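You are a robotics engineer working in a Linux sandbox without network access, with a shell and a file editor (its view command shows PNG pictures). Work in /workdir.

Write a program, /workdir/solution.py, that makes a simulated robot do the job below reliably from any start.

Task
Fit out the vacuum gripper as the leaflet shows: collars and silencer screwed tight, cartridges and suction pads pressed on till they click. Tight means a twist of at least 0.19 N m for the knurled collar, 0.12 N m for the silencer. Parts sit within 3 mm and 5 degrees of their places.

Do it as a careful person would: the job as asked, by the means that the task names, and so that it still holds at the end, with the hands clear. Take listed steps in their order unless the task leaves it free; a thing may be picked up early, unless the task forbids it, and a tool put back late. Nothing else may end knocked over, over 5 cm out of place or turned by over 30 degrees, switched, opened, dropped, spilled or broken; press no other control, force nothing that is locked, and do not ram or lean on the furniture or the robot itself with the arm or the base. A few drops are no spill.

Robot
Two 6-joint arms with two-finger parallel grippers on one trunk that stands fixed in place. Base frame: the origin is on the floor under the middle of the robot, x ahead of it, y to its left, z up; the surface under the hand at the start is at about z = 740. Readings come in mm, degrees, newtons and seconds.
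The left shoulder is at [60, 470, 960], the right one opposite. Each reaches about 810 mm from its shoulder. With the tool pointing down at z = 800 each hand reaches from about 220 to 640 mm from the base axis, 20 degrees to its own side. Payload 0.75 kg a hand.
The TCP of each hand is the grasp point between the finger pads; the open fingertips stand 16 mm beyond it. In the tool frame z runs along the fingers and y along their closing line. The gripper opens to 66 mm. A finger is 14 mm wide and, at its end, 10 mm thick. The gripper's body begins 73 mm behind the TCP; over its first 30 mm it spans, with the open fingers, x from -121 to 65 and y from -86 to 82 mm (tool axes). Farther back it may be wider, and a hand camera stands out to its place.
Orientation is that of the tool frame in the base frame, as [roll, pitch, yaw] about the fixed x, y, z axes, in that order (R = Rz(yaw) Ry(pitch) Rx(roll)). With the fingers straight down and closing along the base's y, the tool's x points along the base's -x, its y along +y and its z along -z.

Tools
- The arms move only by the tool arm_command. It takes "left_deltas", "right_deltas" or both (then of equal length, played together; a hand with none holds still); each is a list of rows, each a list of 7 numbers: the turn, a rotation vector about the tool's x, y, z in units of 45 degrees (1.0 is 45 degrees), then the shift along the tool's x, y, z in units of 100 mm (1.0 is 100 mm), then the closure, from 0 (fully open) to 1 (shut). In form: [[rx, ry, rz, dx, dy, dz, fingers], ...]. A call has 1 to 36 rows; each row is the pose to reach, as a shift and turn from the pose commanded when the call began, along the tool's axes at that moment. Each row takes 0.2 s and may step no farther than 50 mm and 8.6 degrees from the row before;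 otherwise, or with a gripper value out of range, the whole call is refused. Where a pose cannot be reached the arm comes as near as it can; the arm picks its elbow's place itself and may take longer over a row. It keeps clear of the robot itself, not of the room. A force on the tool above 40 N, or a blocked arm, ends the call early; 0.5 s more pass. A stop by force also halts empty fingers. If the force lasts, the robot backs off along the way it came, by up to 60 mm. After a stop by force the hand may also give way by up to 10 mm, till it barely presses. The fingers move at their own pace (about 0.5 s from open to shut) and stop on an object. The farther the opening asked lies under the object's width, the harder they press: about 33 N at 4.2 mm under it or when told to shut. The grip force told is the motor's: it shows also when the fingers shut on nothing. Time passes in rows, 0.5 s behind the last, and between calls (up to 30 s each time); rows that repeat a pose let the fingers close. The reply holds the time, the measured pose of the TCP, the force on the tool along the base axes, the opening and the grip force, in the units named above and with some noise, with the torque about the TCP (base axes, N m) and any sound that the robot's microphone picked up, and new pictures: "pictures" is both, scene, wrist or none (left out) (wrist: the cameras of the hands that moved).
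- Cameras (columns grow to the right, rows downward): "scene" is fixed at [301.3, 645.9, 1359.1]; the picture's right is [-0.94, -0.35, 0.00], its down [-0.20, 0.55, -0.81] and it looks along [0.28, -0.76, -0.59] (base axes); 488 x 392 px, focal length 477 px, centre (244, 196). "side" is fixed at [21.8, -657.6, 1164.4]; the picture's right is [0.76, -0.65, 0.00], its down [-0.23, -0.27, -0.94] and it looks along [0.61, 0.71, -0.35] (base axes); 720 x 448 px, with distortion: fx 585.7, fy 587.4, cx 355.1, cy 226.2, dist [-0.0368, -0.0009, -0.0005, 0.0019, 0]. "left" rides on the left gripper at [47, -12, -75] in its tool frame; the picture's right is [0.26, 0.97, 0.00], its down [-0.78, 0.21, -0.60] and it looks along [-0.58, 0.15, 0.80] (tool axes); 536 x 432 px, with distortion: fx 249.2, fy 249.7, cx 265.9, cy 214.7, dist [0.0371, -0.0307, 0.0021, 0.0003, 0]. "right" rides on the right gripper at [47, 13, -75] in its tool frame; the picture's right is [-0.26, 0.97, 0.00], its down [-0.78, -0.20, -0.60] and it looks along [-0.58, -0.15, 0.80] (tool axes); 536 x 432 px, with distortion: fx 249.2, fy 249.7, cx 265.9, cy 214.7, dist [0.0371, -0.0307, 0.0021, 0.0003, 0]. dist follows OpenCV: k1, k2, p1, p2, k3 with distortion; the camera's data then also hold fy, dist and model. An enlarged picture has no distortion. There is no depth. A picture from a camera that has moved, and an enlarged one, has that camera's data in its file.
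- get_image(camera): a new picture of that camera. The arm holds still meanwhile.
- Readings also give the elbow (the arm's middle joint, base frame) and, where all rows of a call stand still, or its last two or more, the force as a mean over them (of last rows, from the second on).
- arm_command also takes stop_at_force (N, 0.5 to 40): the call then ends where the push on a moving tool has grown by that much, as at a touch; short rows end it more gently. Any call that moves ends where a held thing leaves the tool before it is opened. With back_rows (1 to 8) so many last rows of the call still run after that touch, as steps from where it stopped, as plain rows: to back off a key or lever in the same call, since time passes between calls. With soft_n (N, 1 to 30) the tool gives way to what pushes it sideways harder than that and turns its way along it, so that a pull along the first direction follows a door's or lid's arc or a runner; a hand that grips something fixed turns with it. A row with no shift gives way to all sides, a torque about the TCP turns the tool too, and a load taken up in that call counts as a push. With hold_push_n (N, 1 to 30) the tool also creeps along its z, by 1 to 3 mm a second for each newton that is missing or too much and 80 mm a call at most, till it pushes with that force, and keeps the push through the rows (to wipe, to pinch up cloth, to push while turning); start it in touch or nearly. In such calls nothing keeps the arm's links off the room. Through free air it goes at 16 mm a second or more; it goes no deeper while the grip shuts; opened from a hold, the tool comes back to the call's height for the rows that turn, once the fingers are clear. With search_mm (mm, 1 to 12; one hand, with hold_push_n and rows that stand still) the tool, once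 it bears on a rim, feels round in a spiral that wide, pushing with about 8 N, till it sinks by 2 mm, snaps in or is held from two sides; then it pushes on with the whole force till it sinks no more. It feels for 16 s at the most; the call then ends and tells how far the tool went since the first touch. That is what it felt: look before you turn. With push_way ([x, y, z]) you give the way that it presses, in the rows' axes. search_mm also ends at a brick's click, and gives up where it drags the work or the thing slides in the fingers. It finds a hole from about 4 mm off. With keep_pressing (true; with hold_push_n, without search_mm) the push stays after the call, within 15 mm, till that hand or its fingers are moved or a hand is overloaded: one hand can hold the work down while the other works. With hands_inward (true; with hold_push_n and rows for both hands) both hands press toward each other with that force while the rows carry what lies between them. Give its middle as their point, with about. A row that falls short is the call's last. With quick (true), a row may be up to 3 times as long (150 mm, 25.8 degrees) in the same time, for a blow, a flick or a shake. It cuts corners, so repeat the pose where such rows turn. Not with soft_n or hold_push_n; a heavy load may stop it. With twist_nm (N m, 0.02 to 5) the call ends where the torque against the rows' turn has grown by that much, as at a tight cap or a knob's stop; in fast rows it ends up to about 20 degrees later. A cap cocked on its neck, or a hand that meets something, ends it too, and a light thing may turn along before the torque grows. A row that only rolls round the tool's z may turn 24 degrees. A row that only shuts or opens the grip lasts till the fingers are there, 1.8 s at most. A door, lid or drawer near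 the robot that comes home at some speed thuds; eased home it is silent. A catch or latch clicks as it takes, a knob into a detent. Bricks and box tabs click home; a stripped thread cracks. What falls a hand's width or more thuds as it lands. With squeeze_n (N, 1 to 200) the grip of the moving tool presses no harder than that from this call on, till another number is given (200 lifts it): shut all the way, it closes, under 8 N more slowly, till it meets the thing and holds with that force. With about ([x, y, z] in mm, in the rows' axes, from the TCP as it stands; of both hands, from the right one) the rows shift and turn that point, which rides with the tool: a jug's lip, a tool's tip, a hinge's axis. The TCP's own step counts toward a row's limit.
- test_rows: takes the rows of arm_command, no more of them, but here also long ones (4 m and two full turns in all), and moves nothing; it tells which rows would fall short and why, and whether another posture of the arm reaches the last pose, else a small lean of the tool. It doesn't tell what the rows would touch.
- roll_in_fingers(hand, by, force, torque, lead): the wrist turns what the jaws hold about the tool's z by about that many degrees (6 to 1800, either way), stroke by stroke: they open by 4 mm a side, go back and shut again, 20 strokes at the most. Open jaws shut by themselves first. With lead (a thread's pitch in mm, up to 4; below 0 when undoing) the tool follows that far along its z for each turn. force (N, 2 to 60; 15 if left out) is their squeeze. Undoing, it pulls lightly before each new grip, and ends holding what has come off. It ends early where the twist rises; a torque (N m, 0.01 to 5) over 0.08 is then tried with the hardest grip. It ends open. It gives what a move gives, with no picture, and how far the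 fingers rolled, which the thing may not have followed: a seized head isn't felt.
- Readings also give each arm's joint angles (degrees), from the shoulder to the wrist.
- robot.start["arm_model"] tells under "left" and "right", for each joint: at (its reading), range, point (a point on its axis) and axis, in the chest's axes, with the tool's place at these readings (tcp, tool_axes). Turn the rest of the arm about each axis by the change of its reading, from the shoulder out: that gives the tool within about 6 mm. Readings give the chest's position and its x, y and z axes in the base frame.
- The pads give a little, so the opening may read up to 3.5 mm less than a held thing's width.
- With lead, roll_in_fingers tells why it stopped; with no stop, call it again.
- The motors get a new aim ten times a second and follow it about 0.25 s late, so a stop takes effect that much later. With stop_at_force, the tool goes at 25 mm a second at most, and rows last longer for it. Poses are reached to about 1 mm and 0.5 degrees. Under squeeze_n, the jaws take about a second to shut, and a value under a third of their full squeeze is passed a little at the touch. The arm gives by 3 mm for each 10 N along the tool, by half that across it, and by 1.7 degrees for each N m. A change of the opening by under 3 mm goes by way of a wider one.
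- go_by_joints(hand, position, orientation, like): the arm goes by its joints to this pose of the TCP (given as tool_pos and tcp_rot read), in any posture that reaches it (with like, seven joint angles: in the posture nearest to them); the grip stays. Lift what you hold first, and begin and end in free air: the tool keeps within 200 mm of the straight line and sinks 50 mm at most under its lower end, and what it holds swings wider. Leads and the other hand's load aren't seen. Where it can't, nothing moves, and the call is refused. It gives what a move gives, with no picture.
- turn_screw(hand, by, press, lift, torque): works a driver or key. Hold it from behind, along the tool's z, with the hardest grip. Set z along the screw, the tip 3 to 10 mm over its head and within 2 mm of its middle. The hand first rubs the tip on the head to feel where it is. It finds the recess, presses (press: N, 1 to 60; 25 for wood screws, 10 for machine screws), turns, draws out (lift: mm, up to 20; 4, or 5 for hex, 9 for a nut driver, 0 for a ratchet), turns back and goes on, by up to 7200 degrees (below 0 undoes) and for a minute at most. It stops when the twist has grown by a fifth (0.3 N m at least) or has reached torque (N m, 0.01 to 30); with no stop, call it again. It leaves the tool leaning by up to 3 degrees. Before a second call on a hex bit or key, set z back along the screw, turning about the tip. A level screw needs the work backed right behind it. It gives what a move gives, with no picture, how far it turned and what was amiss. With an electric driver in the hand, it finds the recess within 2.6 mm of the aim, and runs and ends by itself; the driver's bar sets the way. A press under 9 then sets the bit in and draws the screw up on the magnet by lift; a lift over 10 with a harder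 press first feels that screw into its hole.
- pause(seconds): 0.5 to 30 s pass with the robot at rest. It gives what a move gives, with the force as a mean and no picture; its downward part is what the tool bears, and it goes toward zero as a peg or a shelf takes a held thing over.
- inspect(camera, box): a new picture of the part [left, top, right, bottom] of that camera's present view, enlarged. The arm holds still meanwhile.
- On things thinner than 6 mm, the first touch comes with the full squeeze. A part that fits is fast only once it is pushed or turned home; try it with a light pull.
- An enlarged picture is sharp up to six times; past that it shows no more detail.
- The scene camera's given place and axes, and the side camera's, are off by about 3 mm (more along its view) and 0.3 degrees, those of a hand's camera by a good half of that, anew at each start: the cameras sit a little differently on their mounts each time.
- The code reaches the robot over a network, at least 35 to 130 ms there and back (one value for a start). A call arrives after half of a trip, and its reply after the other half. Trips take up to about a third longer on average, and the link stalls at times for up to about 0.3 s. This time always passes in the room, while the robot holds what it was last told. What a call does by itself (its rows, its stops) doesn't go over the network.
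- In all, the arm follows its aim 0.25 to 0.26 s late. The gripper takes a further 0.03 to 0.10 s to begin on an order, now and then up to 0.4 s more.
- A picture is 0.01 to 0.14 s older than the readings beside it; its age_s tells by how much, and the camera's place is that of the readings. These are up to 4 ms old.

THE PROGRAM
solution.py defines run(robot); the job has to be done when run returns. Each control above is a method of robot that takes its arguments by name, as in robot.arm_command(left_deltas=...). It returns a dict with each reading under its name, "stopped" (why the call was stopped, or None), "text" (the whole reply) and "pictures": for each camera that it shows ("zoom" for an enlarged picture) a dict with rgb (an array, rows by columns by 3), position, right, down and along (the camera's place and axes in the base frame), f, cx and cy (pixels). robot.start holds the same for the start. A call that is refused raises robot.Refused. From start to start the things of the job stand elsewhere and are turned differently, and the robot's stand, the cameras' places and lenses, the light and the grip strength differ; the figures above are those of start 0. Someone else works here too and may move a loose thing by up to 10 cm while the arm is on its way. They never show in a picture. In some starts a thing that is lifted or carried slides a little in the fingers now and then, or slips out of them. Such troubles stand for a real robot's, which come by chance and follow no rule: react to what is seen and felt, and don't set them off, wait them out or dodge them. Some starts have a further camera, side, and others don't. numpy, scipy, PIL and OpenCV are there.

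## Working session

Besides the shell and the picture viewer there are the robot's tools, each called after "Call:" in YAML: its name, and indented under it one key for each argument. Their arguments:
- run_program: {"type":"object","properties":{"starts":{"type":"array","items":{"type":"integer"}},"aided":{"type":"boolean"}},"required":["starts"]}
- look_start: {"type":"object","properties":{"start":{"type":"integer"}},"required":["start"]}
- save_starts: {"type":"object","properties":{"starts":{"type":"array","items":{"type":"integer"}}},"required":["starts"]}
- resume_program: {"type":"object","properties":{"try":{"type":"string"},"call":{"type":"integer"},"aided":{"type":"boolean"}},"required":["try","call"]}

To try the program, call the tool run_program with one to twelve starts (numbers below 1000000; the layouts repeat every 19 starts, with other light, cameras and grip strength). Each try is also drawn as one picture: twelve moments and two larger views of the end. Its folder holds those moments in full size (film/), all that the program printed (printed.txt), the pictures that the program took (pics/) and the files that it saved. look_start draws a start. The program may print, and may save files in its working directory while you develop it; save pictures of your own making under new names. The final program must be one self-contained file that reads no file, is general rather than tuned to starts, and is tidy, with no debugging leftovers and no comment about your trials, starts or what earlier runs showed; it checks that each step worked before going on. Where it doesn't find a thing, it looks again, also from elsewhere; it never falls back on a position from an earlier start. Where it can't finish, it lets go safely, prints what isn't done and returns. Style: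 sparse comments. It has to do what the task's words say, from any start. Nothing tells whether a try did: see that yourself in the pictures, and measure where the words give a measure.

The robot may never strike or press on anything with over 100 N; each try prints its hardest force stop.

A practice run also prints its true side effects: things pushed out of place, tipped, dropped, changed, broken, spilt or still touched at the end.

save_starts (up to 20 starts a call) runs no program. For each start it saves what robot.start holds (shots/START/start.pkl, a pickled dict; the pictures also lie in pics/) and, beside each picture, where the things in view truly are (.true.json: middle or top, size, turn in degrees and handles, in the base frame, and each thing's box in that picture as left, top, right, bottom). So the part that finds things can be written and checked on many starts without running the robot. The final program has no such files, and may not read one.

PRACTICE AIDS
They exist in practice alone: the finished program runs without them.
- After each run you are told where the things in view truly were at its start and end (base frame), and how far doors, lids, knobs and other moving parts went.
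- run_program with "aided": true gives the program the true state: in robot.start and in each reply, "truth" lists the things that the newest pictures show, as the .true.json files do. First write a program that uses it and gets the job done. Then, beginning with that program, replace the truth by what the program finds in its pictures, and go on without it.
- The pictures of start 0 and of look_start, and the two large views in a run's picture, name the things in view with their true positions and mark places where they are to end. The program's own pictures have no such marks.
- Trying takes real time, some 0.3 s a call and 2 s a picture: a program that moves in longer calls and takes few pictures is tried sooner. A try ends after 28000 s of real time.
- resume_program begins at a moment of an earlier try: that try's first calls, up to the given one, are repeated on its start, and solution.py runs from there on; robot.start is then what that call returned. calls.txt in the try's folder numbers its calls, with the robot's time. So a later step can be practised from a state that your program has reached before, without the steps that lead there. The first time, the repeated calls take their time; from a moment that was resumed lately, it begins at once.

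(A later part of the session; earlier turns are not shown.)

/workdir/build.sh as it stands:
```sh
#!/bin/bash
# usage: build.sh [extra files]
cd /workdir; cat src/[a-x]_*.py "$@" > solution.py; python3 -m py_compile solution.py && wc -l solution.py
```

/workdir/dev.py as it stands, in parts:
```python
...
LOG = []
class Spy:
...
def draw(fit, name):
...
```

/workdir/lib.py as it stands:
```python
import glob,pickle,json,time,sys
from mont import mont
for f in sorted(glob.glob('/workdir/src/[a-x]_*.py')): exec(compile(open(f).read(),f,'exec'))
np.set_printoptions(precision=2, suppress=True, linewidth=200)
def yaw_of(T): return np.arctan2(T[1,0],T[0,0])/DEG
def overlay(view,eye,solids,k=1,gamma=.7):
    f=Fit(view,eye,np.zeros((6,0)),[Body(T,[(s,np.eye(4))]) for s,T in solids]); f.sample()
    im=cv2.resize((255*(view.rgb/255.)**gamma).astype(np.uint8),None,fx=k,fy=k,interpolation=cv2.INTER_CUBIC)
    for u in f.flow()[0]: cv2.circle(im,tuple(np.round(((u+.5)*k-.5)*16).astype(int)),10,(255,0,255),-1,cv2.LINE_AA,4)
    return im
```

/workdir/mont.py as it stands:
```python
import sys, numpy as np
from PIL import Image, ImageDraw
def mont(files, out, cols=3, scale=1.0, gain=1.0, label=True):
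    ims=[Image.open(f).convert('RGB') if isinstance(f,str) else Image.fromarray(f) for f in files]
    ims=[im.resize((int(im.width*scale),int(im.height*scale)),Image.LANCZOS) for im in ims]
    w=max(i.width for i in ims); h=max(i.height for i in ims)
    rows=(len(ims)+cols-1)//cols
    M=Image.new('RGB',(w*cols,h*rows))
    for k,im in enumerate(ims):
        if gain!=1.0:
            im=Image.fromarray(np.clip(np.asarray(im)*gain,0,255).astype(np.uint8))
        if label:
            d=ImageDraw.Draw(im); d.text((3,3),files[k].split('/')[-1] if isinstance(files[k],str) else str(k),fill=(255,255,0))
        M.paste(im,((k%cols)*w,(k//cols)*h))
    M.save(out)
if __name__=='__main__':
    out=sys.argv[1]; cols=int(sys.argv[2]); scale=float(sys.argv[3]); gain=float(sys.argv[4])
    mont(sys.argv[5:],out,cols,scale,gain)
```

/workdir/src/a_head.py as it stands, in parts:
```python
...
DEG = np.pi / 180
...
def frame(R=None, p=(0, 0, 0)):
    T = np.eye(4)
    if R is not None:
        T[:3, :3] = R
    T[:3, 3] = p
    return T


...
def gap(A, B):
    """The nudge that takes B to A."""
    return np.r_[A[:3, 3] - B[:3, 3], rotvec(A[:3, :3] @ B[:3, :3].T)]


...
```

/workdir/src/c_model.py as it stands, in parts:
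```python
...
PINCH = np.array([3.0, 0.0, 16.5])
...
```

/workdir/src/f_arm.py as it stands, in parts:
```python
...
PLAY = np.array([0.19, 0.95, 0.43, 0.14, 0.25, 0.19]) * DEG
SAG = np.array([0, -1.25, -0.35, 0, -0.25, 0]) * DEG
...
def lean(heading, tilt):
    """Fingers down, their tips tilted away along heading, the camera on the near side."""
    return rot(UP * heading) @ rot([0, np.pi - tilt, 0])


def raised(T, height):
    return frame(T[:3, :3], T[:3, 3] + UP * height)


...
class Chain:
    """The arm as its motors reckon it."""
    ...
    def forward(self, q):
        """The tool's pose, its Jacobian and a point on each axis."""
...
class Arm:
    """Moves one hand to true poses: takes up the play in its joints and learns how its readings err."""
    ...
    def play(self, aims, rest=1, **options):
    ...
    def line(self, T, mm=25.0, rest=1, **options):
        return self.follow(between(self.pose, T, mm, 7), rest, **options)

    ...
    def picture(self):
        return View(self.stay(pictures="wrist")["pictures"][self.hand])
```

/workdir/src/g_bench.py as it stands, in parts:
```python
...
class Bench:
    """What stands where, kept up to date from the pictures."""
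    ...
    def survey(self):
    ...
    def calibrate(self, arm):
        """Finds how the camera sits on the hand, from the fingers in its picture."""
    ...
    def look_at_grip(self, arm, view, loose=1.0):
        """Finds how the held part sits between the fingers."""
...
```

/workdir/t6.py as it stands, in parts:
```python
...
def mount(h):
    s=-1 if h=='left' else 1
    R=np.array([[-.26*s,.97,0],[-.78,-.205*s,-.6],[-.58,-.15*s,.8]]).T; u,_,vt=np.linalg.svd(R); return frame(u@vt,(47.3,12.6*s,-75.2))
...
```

```bash
cd /workdir && cat > e0.py <<'EOF'
SEEN=[]
def look(bench,arm,tag):
    before=arm.pose; view=arm.picture(); before=arm.pose; fit=bench.look(arm,view); d=gap(arm.pose,before)
    SEEN.append((arm.hand,arm.q.copy(),arm.slack.copy(),arm.pose,fit.score,arm.robot.n))
    s=''
    if arm.held:
        g=fit.also=bench.look_at_grip(arm,view); e=gap(g.hold,arm.hold); s='grip %.2f n%d %s %s'%(g.score,len(g.hits),e[:3],e[3:]/DEG)
    print('#%d look'%arm.robot.n,tag,'%.2f'%fit.score,len(fit.hits),d[:3],d[3:]/DEG,s,flush=True); draw(fit,'f%03d_%s'%(arm.robot.n,tag)); return fit
def pinch_pose(p,R): return frame(R,p)@frame(None,-PINCH)
def heading(arm,p): d=p-arm.shoulder; return np.arctan2(d[1],d[0])
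def setup(robot):
    robot=Spy(robot); bench=Bench(robot); arms={h:Arm(robot,h) for h in('left','right')}
    for h,a in arms.items():
        a.line(frame(lean(0,0),(300,np.sign(a.shoulder[1])*470,1050)),35)
    bench.survey()
    for a in arms.values():
        m=a.mount; f=bench.calibrate(a); print('mount %.2f'%f.score,gap(a.mount,m)[:3],a.mount[:3,3])
    return robot,bench,arms
def run(robot):
    import sys,traceback
    out=sys.stdout; sys.stdout=open('out.txt','w')
    try: main(robot)
    except Exception: traceback.print_exc(file=sys.stdout); print(traceback.format_exc()[-300:],file=out)
    finally:
        pickle.dump((robot.start.get('arm_model'),LOG,SEEN,EXTRA),open('log.pkl','wb')); sys.stdout.flush(); sys.stdout=out
EXTRA=[]
EOF
cat > e2.py <<'EOF'
def main(robot):
    robot=Spy(robot); rng=np.random.default_rng(1)
    a=Arm(robot,'right'); b=Arm(robot,'left'); b.line(frame(lean(0,0),(300,470,1050)),35)
    p=np.array([480,-70,930.]); T=pinch_pose(p,lean(heading(a,p),12*DEG)); a.line(raised(T,60)); a.line(T,10)
    aim=a.q+SAG+a.slack; q0=aim.copy()
    def go(path,tag,rest=1):
        nonlocal aim
        r=a.play([aim]+path,rest); aim=path[-1]; EXTRA.append((tag,aim.copy(),a.q.copy(),np.r_[r.get('right_mean force',a.force),r['right_ft_torque']],r['t']))
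    # each joint by itself, through its band
    for j,st in enumerate([.1,.4,.2,.1,.12,.1]):
        for d in [1]*6+[-1]*12+[1]*6:
            go([aim+np.eye(6)[j]*d*st*DEG],('sweep',j,d),1)
    for style in('step','ramp','ease'):
        for k in range(24):
            d=np.where(aim-q0>1*DEG,-1,np.where(aim-q0<-1*DEG,1,rng.choice([-1,1],6)))
            D=d*(2*PLAY+rng.uniform(0.1,0.6,6)*DEG)
            us={'step':[1],'ramp':[.25,.5,.75,1],'ease':[.3,.6,.8,.92,.97,1]}[style]
            go([aim+D*u for u in us],(style,d))
            if k%6==0: go([aim],('wait',d),4)
EOF
./build.sh dev.py e0.py e2.py
```

```text
836 solution.py
```

Call:
run_program:
  starts: [5,7]

```text
start 5: the program ran to its end; ended at 286 s after 231 calls; force stops 0; side effects: none; picture: runs/007_start5/film.png
truly, at the start (base frame, mm): spacer sleeve middle [576.0, 223.0, 765.0], turned 88.0 degrees; spacer sleeve middle [574.0, 163.0, 765.0], turned 88.0 degrees; spacer sleeve middle [520.0, 225.0, 765.0], turned 88.0 degrees; spacer sleeve middle [518.0, 165.0, 765.0], turned 88.0 degrees; knurled collar middle [464.0, 226.0, 760.0], turned 88.0 degrees; large suction pad middle [585.0, -208.0, 772.0], turned 88.0 degrees; knurled collar middle [462.0, 167.0, 760.0], turned 88.0 degrees; large suction pad middle [508.0, -277.0, 772.0], turned 88.0 degrees; knurled collar middle [408.0, 228.0, 760.0], turned 88.0 degrees; small suction pad middle [582.0, -280.0, 772.0], turned 88.0 degrees; knurled collar middle [406.0, 168.0, 760.0], turned 88.0 degrees; small suction pad middle [511.0, -205.0, 772.0], turned 88.0 degrees; silencer middle [668.0, -247.0, 784.0], turned 88.0 degrees; ejector cartridge middle [669.0, -199.0, 771.0], turned 88.0 degrees;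 filter cartridge middle [666.0, -295.0, 768.0], turned 88.0 degrees; brown mailer front wall middle [405.0, -670.0, 741.0], turned to 0.0 degrees (shut 90.0, open 0.0)
truly, at the end (base frame, mm): spacer sleeve middle [576.0, 223.0, 765.0], turned 88.0 degrees; spacer sleeve middle [574.0, 163.0, 765.0], turned 88.0 degrees; spacer sleeve middle [520.0, 225.0, 765.0], turned 88.0 degrees; spacer sleeve middle [518.0, 165.0, 765.0], turned 88.0 degrees; knurled collar middle [464.0, 226.0, 760.0], turned 88.0 degrees; large suction pad middle [585.0, -208.0, 772.0], turned 88.0 degrees; knurled collar middle [462.0, 167.0, 760.0], turned 88.0 degrees; large suction pad middle [508.0, -277.0, 772.0], turned 88.0 degrees; knurled collar middle [408.0, 228.0, 760.0], turned 88.0 degrees; small suction pad middle [582.0, -280.0, 772.0], turned 88.0 degrees; knurled collar middle [406.0, 168.0, 760.0], turned 88.0 degrees; small suction pad middle [511.0, -205.0, 772.0], turned 88.0 degrees; silencer middle [668.0, -247.0, 784.0], turned 88.0 degrees; ejector cartridge middle [669.0, -199.0, 771.0], turned 88.0 degrees; filter cartridge middle [666.0, -295.0, 768.0], turned 88.0 degrees; pad board middle [588.0, -244.0, 753.0], turned -92.0 degrees
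truly, parts that move: brown mailer front wall turns from 90 (shut) to 0 (open) degrees: 0 at the start, 0 to 0 on the way, 0 at the end

start 7: the program ran to its end; ended at 276 s after 231 calls; force stops 0; side effects: none; picture: runs/007_start7/film.png
truly, at the start (base frame, mm): spacer sleeve middle [515.0, 130.0, 765.0], turned 61.0 degrees; spacer sleeve middle [486.0, 78.0, 765.0], turned 61.0 degrees; spacer sleeve middle [466.0, 157.0, 765.0], turned 61.0 degrees; spacer sleeve middle [437.0, 105.0, 765.0], turned 61.0 degrees; knurled collar middle [417.0, 184.0, 760.0], turned 61.0 degrees; large suction pad middle [429.0, -185.0, 772.0], turned 107.0 degrees; knurled collar middle [388.0, 132.0, 760.0], turned 61.0 degrees; large suction pad middle [379.0, -276.0, 772.0], turned 107.0 degrees; knurled collar middle [368.0, 212.0, 760.0], turned 61.0 degrees; small suction pad middle [450.0, -254.0, 772.0], turned 107.0 degrees; knurled collar middle [339.0, 159.0, 760.0], turned 61.0 degrees; small suction pad middle [358.0, -207.0, 772.0], turned 107.0 degrees; silencer middle [519.0, -195.0, 784.0], turned 107.0 degrees; ejector cartridge middle [505.0, -149.0, 771.0], turned 107.0 degrees; filter cartridge middle [534.0, -241.0, 768.0], turned 107.0 degrees; sleeve board middle [427.0, 145.0, 750.0], turned -119.0 degrees
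truly, at the end (base frame, mm): spacer sleeve middle [515.0, 130.0, 765.0], turned 61.0 degrees; spacer sleeve middle [486.0, 78.0, 765.0], turned 61.0 degrees; spacer sleeve middle [466.0, 157.0, 765.0], turned 61.0 degrees; spacer sleeve middle [437.0, 105.0, 765.0], turned 61.0 degrees; knurled collar middle [417.0, 184.0, 760.0], turned 61.0 degrees; large suction pad middle [429.0, -185.0, 772.0], turned 107.0 degrees; knurled collar middle [388.0, 132.0, 760.0], turned 61.0 degrees; large suction pad middle [379.0, -276.0, 772.0], turned 107.0 degrees; knurled collar middle [368.0, 212.0, 760.0], turned 61.0 degrees; small suction pad middle [450.0, -254.0, 772.0], turned 107.0 degrees; knurled collar middle [339.0, 159.0, 760.0], turned 61.0 degrees; small suction pad middle [358.0, -207.0, 772.0], turned 107.0 degrees; silencer middle [519.0, -195.0, 784.0], turned 107.0 degrees; ejector cartridge middle [505.0, -149.0, 771.0], turned 107.0 degrees; filter cartridge middle [534.0, -241.0, 768.0], turned 107.0 degrees; pad board middle [443.0, -218.0, 753.0], turned -73.0 degrees
```

```bash
cd /workdir && cat > t18.py <<'EOF'
from lib import *
for run in ('007_start5','007_start7'):
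    m,L,S,E=pickle.load(open(f'runs/{run}/log.pkl','rb')); ch=Chain(m['right'],frame(None,(0,0,960)))
    J=ch.forward(E[0][2])[1].copy(); J[:3]/=1000
    for j in range(6):
        R=[e for e in E if e[0][0]=='sweep' and e[0][1]==j]; lag=np.array([(e[1]-e[2])[j]/DEG for e in R]); q=np.array([e[2]/DEG for e in R]); W=np.array([e[3] for e in R])
        print(run,j,'lag',lag); 
        k=np.polyfit(lag,W,1)[0]; print('    w/deg',k,'tau',J.T@k,'other q range',np.ptp(q,axis=0))
    for style in('step','ramp','ease'):
        R=[e for e in E if e[0][0]==style][1:]; d=np.array([e[0][1] for e in R]); prev=np.array([e[0][1] for e in E if e[0][0]==style][:-1]); lag=np.array([(e[1]-e[2])/DEG for e in R])
        f=lambda m:np.array([[lag[m[:,j],j].mean(),lag[m[:,j],j].std()] for j in range(6)]).T
        up,dn=f(d>0),f(d<0); print(style,'half',(up[0]-dn[0])/2,'sd',np.hypot(up[1],dn[1])/1.414)
    print('wait',np.array([(E[i][2]-E[i-1][2])*E[i][0][1]/DEG for i in range(len(E)) if E[i][0][0]=='wait']).mean(0))
EOF
python3 t18.py
```

```text
007_start5 0 lag [ 0.19  0.19  0.19  0.19  0.19  0.29  0.19  0.09 -0.01 -0.11 -0.21 -0.11 -0.21 -0.11 -0.21 -0.21 -0.31 -0.31 -0.11 -0.01  0.09  0.19  0.19  0.19]
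    w/deg [ 7.7   5.42  3.38 -0.14  0.16  0.  ] tau [-0.79 -1.87 -2.86 -0.26 -1.75 -0.  ] other q range [0.7 0.7 0.8 0.2 0.7 0.4]
007_start5 1 lag [-1.  -0.6 -0.2 -0.1  0.3  0.4 -0.2 -0.6 -1.  -1.4 -1.7 -1.7 -2.  -1.8 -2.1 -2.1 -1.8 -1.7 -1.3 -0.9 -0.5 -0.1 -0.3  0.1]
    w/deg [-3.9  -3.79  0.38  0.03 -0.01 -0.  ] tau [-0.04 -0.18  0.96  0.    1.02  0.01] other q range [0.1 2.9 0.8 0.3 0.8 0.3]
007_start5 2 lag [-1.62 -1.42 -1.22 -1.02 -1.22 -1.52 -1.72 -1.72 -1.22 -0.92 -1.22 -1.42 -1.42 -1.52 -0.92 -1.12 -1.32 -1.22 -1.22 -1.32 -1.12 -1.32 -1.12 -1.32]
    w/deg [ 1.52  1.61  0.81 -0.07  0.02 -0.04] tau [ 0.04 -0.43 -0.67 -0.01 -0.4   0.03] other q range [0.  0.5 2.7 0.4 0.9 0.4]
007_start5 3 lag [ 0.26  0.36  0.46  0.56  0.16  0.26  0.16  0.06 -0.04  0.16  0.06 -0.04 -0.04 -0.14  0.06 -0.04 -0.14 -0.24 -0.14 -0.04  0.06  0.16  0.26  0.36]
    w/deg [-9.26 -8.09 -4.28  0.22 -0.4   0.01] tau [ 0.3   2.2   3.55 -0.02  2.14 -0.03] other q range [0.1 0.1 0.3 0.7 0.2 0. ]
007_start5 4 lag [ 0.52  0.44  0.46  0.58  0.7   0.72  0.6   0.18 -0.04  0.34  0.22  0.1   0.18  0.16  0.04 -0.08 -0.2   0.38  0.6   0.12  0.24  0.36  0.48  0.7 ]
    w/deg [ 8.44  8.17  2.71 -0.08  0.08  0.01] tau [ 0.09 -1.61 -3.23  0.02 -2.3  -0.02] other q range [0.  0.1 0.6 0.2 1.6 0. ]
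007_start5 5 lag [-0.41 -0.31 -0.21 -0.11 -0.01 -0.31 -0.41 -0.51 -0.21 -0.31 -0.41 -0.51 -0.61 -0.41 -0.51 -0.61 -0.41 -0.51 -0.41 -0.31 -0.21 -0.11 -0.01  0.09]
    w/deg [ 2.73  2.44  2.39 -0.16  0.15 -0.  ] tau [-0.06 -1.21 -1.35 -0.04 -0.59 -0.  ] other q range [0.  0.  0.2 0.3 0.1 1. ]
step half [0.14 0.96 0.1  0.15 0.22 0.18] sd [0.12 0.15 0.55 0.12 0.5  0.17]
ramp half [0.16 0.94 0.2  0.13 0.18 0.11] sd [0.09 0.15 0.28 0.12 0.2  0.12]
ease half [0.16 1.01 0.05 0.07 0.13 0.17] sd [0.07 0.12 0.32 0.12 0.25 0.16]
wait [0.02 0.04 0.03 0.   0.02 0.01]
007_start7 0 lag [ 0.19  0.19  0.19  0.29  0.29  0.29  0.19  0.09 -0.01 -0.11 -0.21 -0.11 -0.11 -0.01 -0.11 -0.11 -0.11 -0.11 -0.01  0.09  0.19  0.19  0.19  0.29]
    w/deg [-3.85 -4.57 -1.6   0.07 -0.07  0.  ] tau [-0.35  0.9   1.67 -0.12  1.13 -0.  ] other q range [0.8 0.8 0.9 0.  0.7 0.3]
007_start7 1 lag [-1.  -0.6 -0.2 -0.3  0.  -0.1 -0.6 -1.  -1.4 -1.8 -1.9 -2.1 -2.1 -2.1 -2.1 -1.9 -1.8 -2.  -1.5 -1.1 -0.7 -0.3 -0.4 -0.1]
    w/deg [-6.2  -6.17 -0.45  0.07 -0.04  0.  ] tau [-0.07  0.28  1.87 -0.    1.64 -0.  ] other q range [0.2 3.1 0.9 0.  0.8 0.1]
007_start7 2 lag [-0.52 -0.62 -0.02  0.18  0.38  0.48  0.38  0.78  0.58  0.98  0.78  0.78  0.78  0.58  0.58  0.78  0.88  0.98  1.18  0.78  0.88  0.58  0.48  0.68]
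    w/deg [ 0.3   0.35 -0.07 -0.03  0.05  0.01] tau [ 0.03  0.09 -0.02  0.02 -0.03 -0.  ] other q range [0.  0.6 3.2 0.  1.9 0. ]
007_start7 3 lag [ 0.24  0.04  0.14  0.24  0.34  0.04 -0.06 -0.16  0.14  0.04 -0.06 -0.16 -0.26  0.04 -0.06 -0.16  0.04 -0.06  0.04  0.14  0.24  0.04  0.14  0.24]
    w/deg [-2.55 -1.31 -0.46  0.08 -0.07  0.06] tau [ 0.53  0.19  0.61  0.17  0.45 -0.05] other q range [0.1 0.1 0.2 1.1 0.  0. ]
007_start7 4 lag [-1.08 -0.96 -0.84 -1.32 -1.2  -1.18 -1.3  -1.42 -1.54 -1.66 -1.08 -1.1  -1.22 -1.34 -1.56 -0.88 -1.   -1.12 -1.   -0.88 -0.76 -0.64 -1.32 -1.2 ]
    w/deg [11.64 10.78  3.78 -0.15  0.15 -0.01] tau [-0.2  -2.17 -4.33 -0.07 -3.04  0.01] other q range [0.1 0.  0.6 0.  1.5 0. ]
007_start7 5 lag [ 0.09  0.19 -0.11 -0.01  0.09  0.19  0.09 -0.01 -0.11 -0.21 -0.31 -0.41 -0.01 -0.11 -0.21 -0.31 -0.01 -0.11 -0.01  0.09  0.19 -0.11 -0.01  0.09]
    w/deg [ 1.42  2.37 -0.09 -0.05  0.03  0.02] tau [ 0.43  0.08 -0.46  0.13 -0.46 -0.02] other q range [0.1 0.  0.2 0.  0.1 0.9]
step half [0.06 0.94 0.37 0.17 0.08 0.14] sd [0.15 0.33 0.76 0.12 0.44 0.2 ]
ramp half [0.12 0.93 0.2  0.12 0.25 0.1 ] sd [0.1  0.19 0.28 0.13 0.16 0.14]
ease half [ 0.13  0.98 -0.01  0.09  0.15  0.14] sd [0.08 0.16 0.39 0.14 0.3  0.13]
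wait [0.01 0.03 0.06 0.   0.02 0.  ]
```

```bash
cd /workdir && cat > t19.py <<'EOF'
from lib import *
for run,js in (('007_start7',(2,4)),('007_start5',(2,))):
    m,L,S,E=pickle.load(open(f'runs/{run}/log.pkl','rb')); ch=Chain(m['right'],frame(None,(0,0,960)))
    for j in js:
        R=[e for e in E if e[0][0]=='sweep' and e[0][1]==j]; T0=ch.forward(R[0][2])[0]; A0=ch.forward(R[0][1])[0]
        for e in R:
            d=gap(ch.forward(e[2])[0],T0); c=gap(ch.forward(e[1])[0],A0); f=lambda d:np.array([(d[0]+d[1])/1.414,d[2],(d[4]-d[3])/1.414/DEG])
            print(j,(e[1]-R[0][1])[[1,2,4]]/DEG,(e[2]-R[0][2])[[1,2,4]]/DEG,'cmd r,z,pitch',f(c),'got',f(d),'F',f(np.r_[e[3][:3],e[3][3:]*DEG]))
EOF
python3 t19.py
```

```text
2 [0. 0. 0.] [0. 0. 0.] cmd r,z,pitch [0. 0. 0.] got [0. 0. 0.] F [-3.11  0.9  -0.06]
2 [0.  0.2 0. ] [0.  0.3 0. ] cmd r,z,pitch [-0.67 -1.22  0.2 ] got [-1.04 -1.82  0.3 ] F [2.05 1.5  0.13]
2 [0.  0.4 0. ] [ 0.  -0.1  1.1] cmd r,z,pitch [-1.35 -2.44  0.4 ] got [-3.38 -0.29  1.  ] F [-9.05 -2.2  -0.18]
2 [0.  0.6 0. ] [ 0.  -0.1  1.1] cmd r,z,pitch [-2.04 -3.66  0.6 ] got [-3.38 -0.29  1.  ] F [-1.84  0.6   0.04]
2 [0.  0.8 0. ] [ 0.  -0.1  1.1] cmd r,z,pitch [-2.72 -4.87  0.8 ] got [-3.38 -0.29  1.  ] F [2.97 2.4  0.17]
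2 [0. 1. 0.] [0.2 0.  1.5] cmd r,z,pitch [-3.41 -6.09  1.  ] got [-5.08 -3.2   1.7 ] F [-10.33  -1.6   -0.2 ]
2 [0.  0.8 0. ] [ 0.2 -0.1  1.4] cmd r,z,pitch [-2.72 -4.87  0.8 ] got [-4.4  -2.53  1.5 ] F [-3.39  0.1   0.11]
2 [0.  0.6 0. ] [ 0.3 -0.7  1.7] cmd r,z,pitch [-2.04 -3.66  0.6 ] got [-3.34 -0.16  1.3 ] F [-10.33  -2.2   -0.11]
2 [0.  0.4 0. ] [ 0.3 -0.7  1.6] cmd r,z,pitch [-1.35 -2.44  0.4 ] got [-3.   -0.09  1.2 ] F [-4.81 -0.2   0.08]
2 [0.  0.2 0. ] [ 0.4 -1.3  1.9] cmd r,z,pitch [-0.67 -1.22  0.2 ] got [-1.97  2.28  1.  ] F [-6.29  0.    0.08]
2 [0. 0. 0.] [ 0.4 -1.3  1.8] cmd r,z,pitch [0. 0. 0.] got [-1.63  2.36  0.9 ] F [-1.91  1.2   0.18]
2 [ 0.  -0.2  0. ] [ 0.4 -1.5  1.8] cmd r,z,pitch [ 0.67  1.22 -0.2 ] got [-0.96  3.57  0.7 ] F [-4.03 -0.7   0.08]
2 [ 0.  -0.4  0. ] [ 0.5 -1.7  1.3] cmd r,z,pitch [ 1.34  2.45 -0.4 ] got [1.42 4.18 0.1 ] F [3.32 1.5  0.2 ]
2 [ 0.  -0.6  0. ] [ 0.5 -1.7  1.3] cmd r,z,pitch [ 2.    3.68 -0.6 ] got [1.42 4.18 0.1 ] F [-2.97 -0.5  -0.03]
2 [ 0.  -0.8  0. ] [ 0.4 -1.9  1.4] cmd r,z,pitch [ 2.66  4.91 -0.8 ] got [ 1.73  6.32 -0.1 ] F [-8.77 -3.5  -0.16]
2 [ 0. -1.  0.] [ 0.5 -2.3  1.7] cmd r,z,pitch [ 3.31  6.14 -1.  ] got [ 2.05  7.49 -0.1 ] F [-7.07 -1.9  -0.03]
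2 [ 0.  -1.2  0. ] [ 0.5 -2.6  1.8] cmd r,z,pitch [ 3.96  7.38 -1.2 ] got [ 2.69  9.23 -0.3 ] F [-4.67 -0.1   0.04]
2 [ 0.  -1.4  0. ] [ 0.6 -2.9  1.7] cmd r,z,pitch [ 4.6   8.62 -1.4 ] got [ 4.02 10.13 -0.6 ] F [-0.57  0.9   0.16]
2 [ 0.  -1.2  0. ] [ 0.6 -2.9  1.5] cmd r,z,pitch [ 3.96  7.38 -1.2 ] got [ 4.7  10.31 -0.8 ] F [4.1  1.9  0.14]
2 [ 0. -1.  0.] [ 0.6 -2.3  1.3] cmd r,z,pitch [ 3.31  6.14 -1.  ] got [ 3.42  6.82 -0.4 ] F [5.59 2.6  0.15]
2 [ 0.  -0.8  0. ] [ 0.6 -2.2  1.2] cmd r,z,pitch [ 2.66  4.91 -0.8 ] got [ 3.43  6.29 -0.4 ] F [4.46 1.3  0.02]
2 [ 0.  -0.6  0. ] [ 0.6 -1.7  1.2] cmd r,z,pitch [ 2.    3.68 -0.6 ] got [1.77 3.25 0.1 ] F [-7.36 -1.6  -0.18]
2 [ 0.  -0.4  0. ] [ 0.6 -1.4  1. ] cmd r,z,pitch [ 1.34  2.45 -0.4 ] got [1.44 1.6  0.2 ] F [6.36 1.1  0.15]
2 [ 0.  -0.2  0. ] [ 0.6 -1.4  1.4] cmd r,z,pitch [ 0.67  1.22 -0.2 ] got [0.08 1.27 0.6 ] F [-7.28 -1.3  -0.18]
4 [0. 0. 0.] [0. 0. 0.] cmd r,z,pitch [0. 0. 0.] got [0. 0. 0.] F [-0.57 -0.5  -0.04]
4 [0.   0.   0.12] [0. 0. 0.] cmd r,z,pitch [-0.4  -0.11  0.12] got [0. 0. 0.] F [7.71 1.9  0.15]
4 [0.   0.   0.24] [0.  0.1 0. ] cmd r,z,pitch [-0.81 -0.21  0.24] got [-0.34 -0.6   0.1 ] F [5.37 2.9  0.14]
4 [0.   0.   0.36] [ 0.  -0.1  0.6] cmd r,z,pitch [-1.21 -0.31  0.36] got [-1.7   0.13  0.5 ] F [-8.35 -2.3  -0.16]
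4 [0.   0.   0.48] [ 0.  -0.1  0.6] cmd r,z,pitch [-1.62 -0.42  0.48] got [-1.7   0.13  0.5 ] F [-3.32 -0.4  -0.13]
4 [0.  0.  0.6] [ 0.  -0.1  0.7] cmd r,z,pitch [-2.03 -0.52  0.6 ] got [-2.04  0.05  0.6 ] F [-3.39 -1.2  -0.13]
4 [0.   0.   0.48] [ 0.  -0.1  0.7] cmd r,z,pitch [-1.62 -0.42  0.48] got [-2.04  0.05  0.6 ] F [-2.26 -1.4  -0.1 ]
4 [0.   0.   0.36] [ 0.  -0.1  0.7] cmd r,z,pitch [-1.21 -0.31  0.36] got [-2.04  0.05  0.6 ] F [-2.76  0.   -0.1 ]
4 [0.   0.   0.24] [ 0.  -0.2  0.7] cmd r,z,pitch [-0.81 -0.21  0.24] got [-1.7   0.65  0.5 ] F [-10.47  -2.3   -0.15]
4 [0.   0.   0.12] [ 0.  -0.3  0.7] cmd r,z,pitch [-0.4  -0.11  0.12] got [-1.36  1.25  0.4 ] F [-7.64 -2.3  -0.08]
4 [0. 0. 0.] [0. 0. 0.] cmd r,z,pitch [0. 0. 0.] got [ 0.02  0.   -0.  ] F [6.86 1.7  0.19]
4 [ 0.    0.   -0.12] [ 0.   0.  -0.1] cmd r,z,pitch [ 0.4   0.11 -0.12] got [ 0.36  0.08 -0.1 ] F [0.85 1.   0.09]
4 [ 0.    0.   -0.24] [ 0.   0.  -0.1] cmd r,z,pitch [ 0.81  0.21 -0.24] got [ 0.34  0.08 -0.1 ] F [-8.13 -2.6  -0.06]
4 [ 0.    0.   -0.36] [ 0.   0.  -0.1] cmd r,z,pitch [ 1.21  0.32 -0.36] got [ 0.34  0.08 -0.1 ] F [-7.28 -1.8  -0.08]
4 [ 0.    0.   -0.48] [ 0.  -0.2  0. ] cmd r,z,pitch [ 1.62  0.43 -0.48] got [ 0.68  1.21 -0.2 ] F [-8.56 -2.6  -0.16]
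4 [ 0.   0.  -0.6] [ 0.   0.1 -0.8] cmd r,z,pitch [ 2.02  0.54 -0.6 ] got [ 2.39  0.05 -0.7 ] F [6.01 2.   0.2 ]
4 [ 0.    0.   -0.72] [ 0.   0.2 -0.8] cmd r,z,pitch [ 2.42  0.65 -0.72] got [ 2.05 -0.56 -0.6 ] F [-2.69 -1.7  -0.16]
4 [ 0.    0.   -0.84] [ 0.   0.2 -0.8] cmd r,z,pitch [ 2.83  0.76 -0.84] got [ 2.05 -0.56 -0.6 ] F [-3.47 -0.9  -0.16]
4 [ 0.    0.   -0.72] [ 0.   0.1 -0.8] cmd r,z,pitch [ 2.42  0.65 -0.72] got [ 2.37  0.05 -0.7 ] F [0.71 0.1  0.  ]
4 [ 0.   0.  -0.6] [ 0.   0.1 -0.8] cmd r,z,pitch [ 2.02  0.54 -0.6 ] got [ 2.37  0.05 -0.7 ] F [ 0.21 -0.3   0.02]
4 [ 0.    0.   -0.48] [ 0.   0.3 -0.8] cmd r,z,pitch [ 1.62  0.43 -0.48] got [ 1.71 -1.16 -0.5 ] F [ 1.7  -0.8  -0.08]
4 [ 0.    0.   -0.36] [ 0.   0.3 -0.8] cmd r,z,pitch [ 1.21  0.32 -0.36] got [ 1.71 -1.16 -0.5 ] F [ 1.84 -0.6  -0.13]
4 [ 0.    0.   -0.24] [0. 0. 0.] cmd r,z,pitch [ 0.81  0.21 -0.24] got [0. 0. 0.] F [-8.13 -2.6  -0.18]
4 [ 0.    0.   -0.12] [ 0.  -0.1  0. ] cmd r,z,pitch [ 0.4   0.11 -0.12] got [ 0.34  0.6  -0.1 ] F [-3.11 -1.1  -0.11]
2 [0. 0. 0.] [0. 0. 0.] cmd r,z,pitch [0. 0. 0.] got [0. 0. 0.] F [2.4  2.6  0.23]
2 [0.  0.2 0. ] [0.1 0.  0.2] cmd r,z,pitch [-0.67 -1.22  0.2 ] got [-0.64 -1.17  0.29] F [-7.71 -1.1  -0.15]
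2 [0.  0.4 0. ] [0.2 0.  0.6] cmd r,z,pitch [-1.35 -2.44  0.4 ] got [-2.   -2.49  0.79] F [-8.7  -1.8  -0.18]
2 [0.  0.6 0. ] [0.2 0.  0.6] cmd r,z,pitch [-2.03 -3.65  0.6 ] got [-2.01 -2.49  0.8 ] F [2.26 2.3  0.17]
2 [0.  0.8 0. ] [0.2 0.4 0.4] cmd r,z,pitch [-2.72 -4.86  0.8 ] got [-2.75 -4.74  1.  ] F [3.39 2.4  0.24]
2 [0. 1. 0.] [0.2 0.9 0. ] cmd r,z,pitch [-3.41 -6.07  1.  ] got [-3.21 -7.43  1.1 ] F [ 0.21  0.5  -0.08]
2 [0.  0.8 0. ] [0.2 0.9 0.3] cmd r,z,pitch [-2.72 -4.86  0.8 ] got [-4.23 -7.65  1.4 ] F [-7.43 -1.8  -0.19]
2 [0.  0.6 0. ] [0.2 0.7 0.4] cmd r,z,pitch [-2.03 -3.65  0.6 ] got [-3.85 -6.53  1.3 ] F [-2.55  0.4   0.08]
2 [0.  0.4 0. ] [0.2 0.  0.5] cmd r,z,pitch [-1.35 -2.44  0.4 ] got [-1.69 -2.41  0.7 ] F [-10.18  -2.4   -0.2 ]
2 [0.  0.2 0. ] [ 0.4 -0.5  0.9] cmd r,z,pitch [-0.67 -1.22  0.2 ] got [-1.29 -1.73  0.8 ] F [-8.98 -2.4  -0.19]
2 [0. 0. 0.] [ 0.4 -0.4  0.5] cmd r,z,pitch [0. 0. 0.] got [-0.28 -2.01  0.5 ] F [1.63 1.6  0.2 ]
2 [ 0.  -0.2  0. ] [ 0.4 -0.4  0.5] cmd r,z,pitch [ 0.67  1.22 -0.2 ] got [-0.28 -2.01  0.5 ] F [-2.33 -0.7   0.04]
2 [ 0.  -0.4  0. ] [ 0.4 -0.6  0.5] cmd r,z,pitch [ 1.33  2.44 -0.4 ] got [ 0.42 -0.81  0.3 ] F [-7.99 -1.6  -0.11]
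2 [ 0.  -0.6  0. ] [ 0.4 -0.7  0.5] cmd r,z,pitch [ 1.99  3.67 -0.6 ] got [ 0.76 -0.2   0.2 ] F [-5.66 -2.    0.  ]
2 [ 0.  -0.8  0. ] [ 0.4 -1.5  0.8] cmd r,z,pitch [ 2.65  4.9  -0.8 ] got [ 2.5  4.4 -0.3] F [-0.35  1.8   0.21]
2 [ 0. -1.  0.] [ 0.4 -1.5  0.8] cmd r,z,pitch [ 3.3   6.13 -1.  ] got [ 2.5  4.4 -0.3] F [-3.32 -0.8   0.04]
2 [ 0.  -1.2  0. ] [ 0.4 -1.5  0.7] cmd r,z,pitch [ 3.95  7.36 -1.2 ] got [ 2.84  4.48 -0.4 ] F [-7.99 -1.5   0.01]
2 [ 0.  -1.4  0. ] [ 0.5 -1.8  0.7] cmd r,z,pitch [ 4.59  8.6  -1.4 ] got [ 3.87  5.29 -0.6 ] F [-6.65 -1.1   0.01]
2 [ 0.  -1.2  0. ] [ 0.5 -1.6  0.3] cmd r,z,pitch [ 3.95  7.36 -1.2 ] got [ 4.54  4.42 -0.8 ] F [5.02 2.1  0.18]
2 [ 0. -1.  0.] [ 0.5 -1.3  0.3] cmd r,z,pitch [ 3.3   6.13 -1.  ] got [ 3.53  2.59 -0.5 ] F [4.88 1.7  0.08]
2 [ 0.  -0.8  0. ] [ 0.5 -1.3  0.3] cmd r,z,pitch [ 2.65  4.9  -0.8 ] got [ 3.53  2.59 -0.5 ] F [5.3  1.7  0.09]
2 [ 0.  -0.6  0. ] [ 0.5 -0.9  0.2] cmd r,z,pitch [ 1.99  3.67 -0.6 ] got [ 2.49  0.24 -0.2 ] F [4.88 2.2  0.16]
2 [ 0.  -0.4  0. ] [ 0.5 -0.9  0.2] cmd r,z,pitch [ 1.33  2.44 -0.4 ] got [ 2.49  0.24 -0.2 ] F [-2.62 -0.9  -0.2 ]
2 [ 0.  -0.2  0. ] [ 0.5 -0.5  0.2] cmd r,z,pitch [ 0.67  1.22 -0.2 ] got [ 1.08 -2.18  0.2 ] F [4.1  1.9  0.06]
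```

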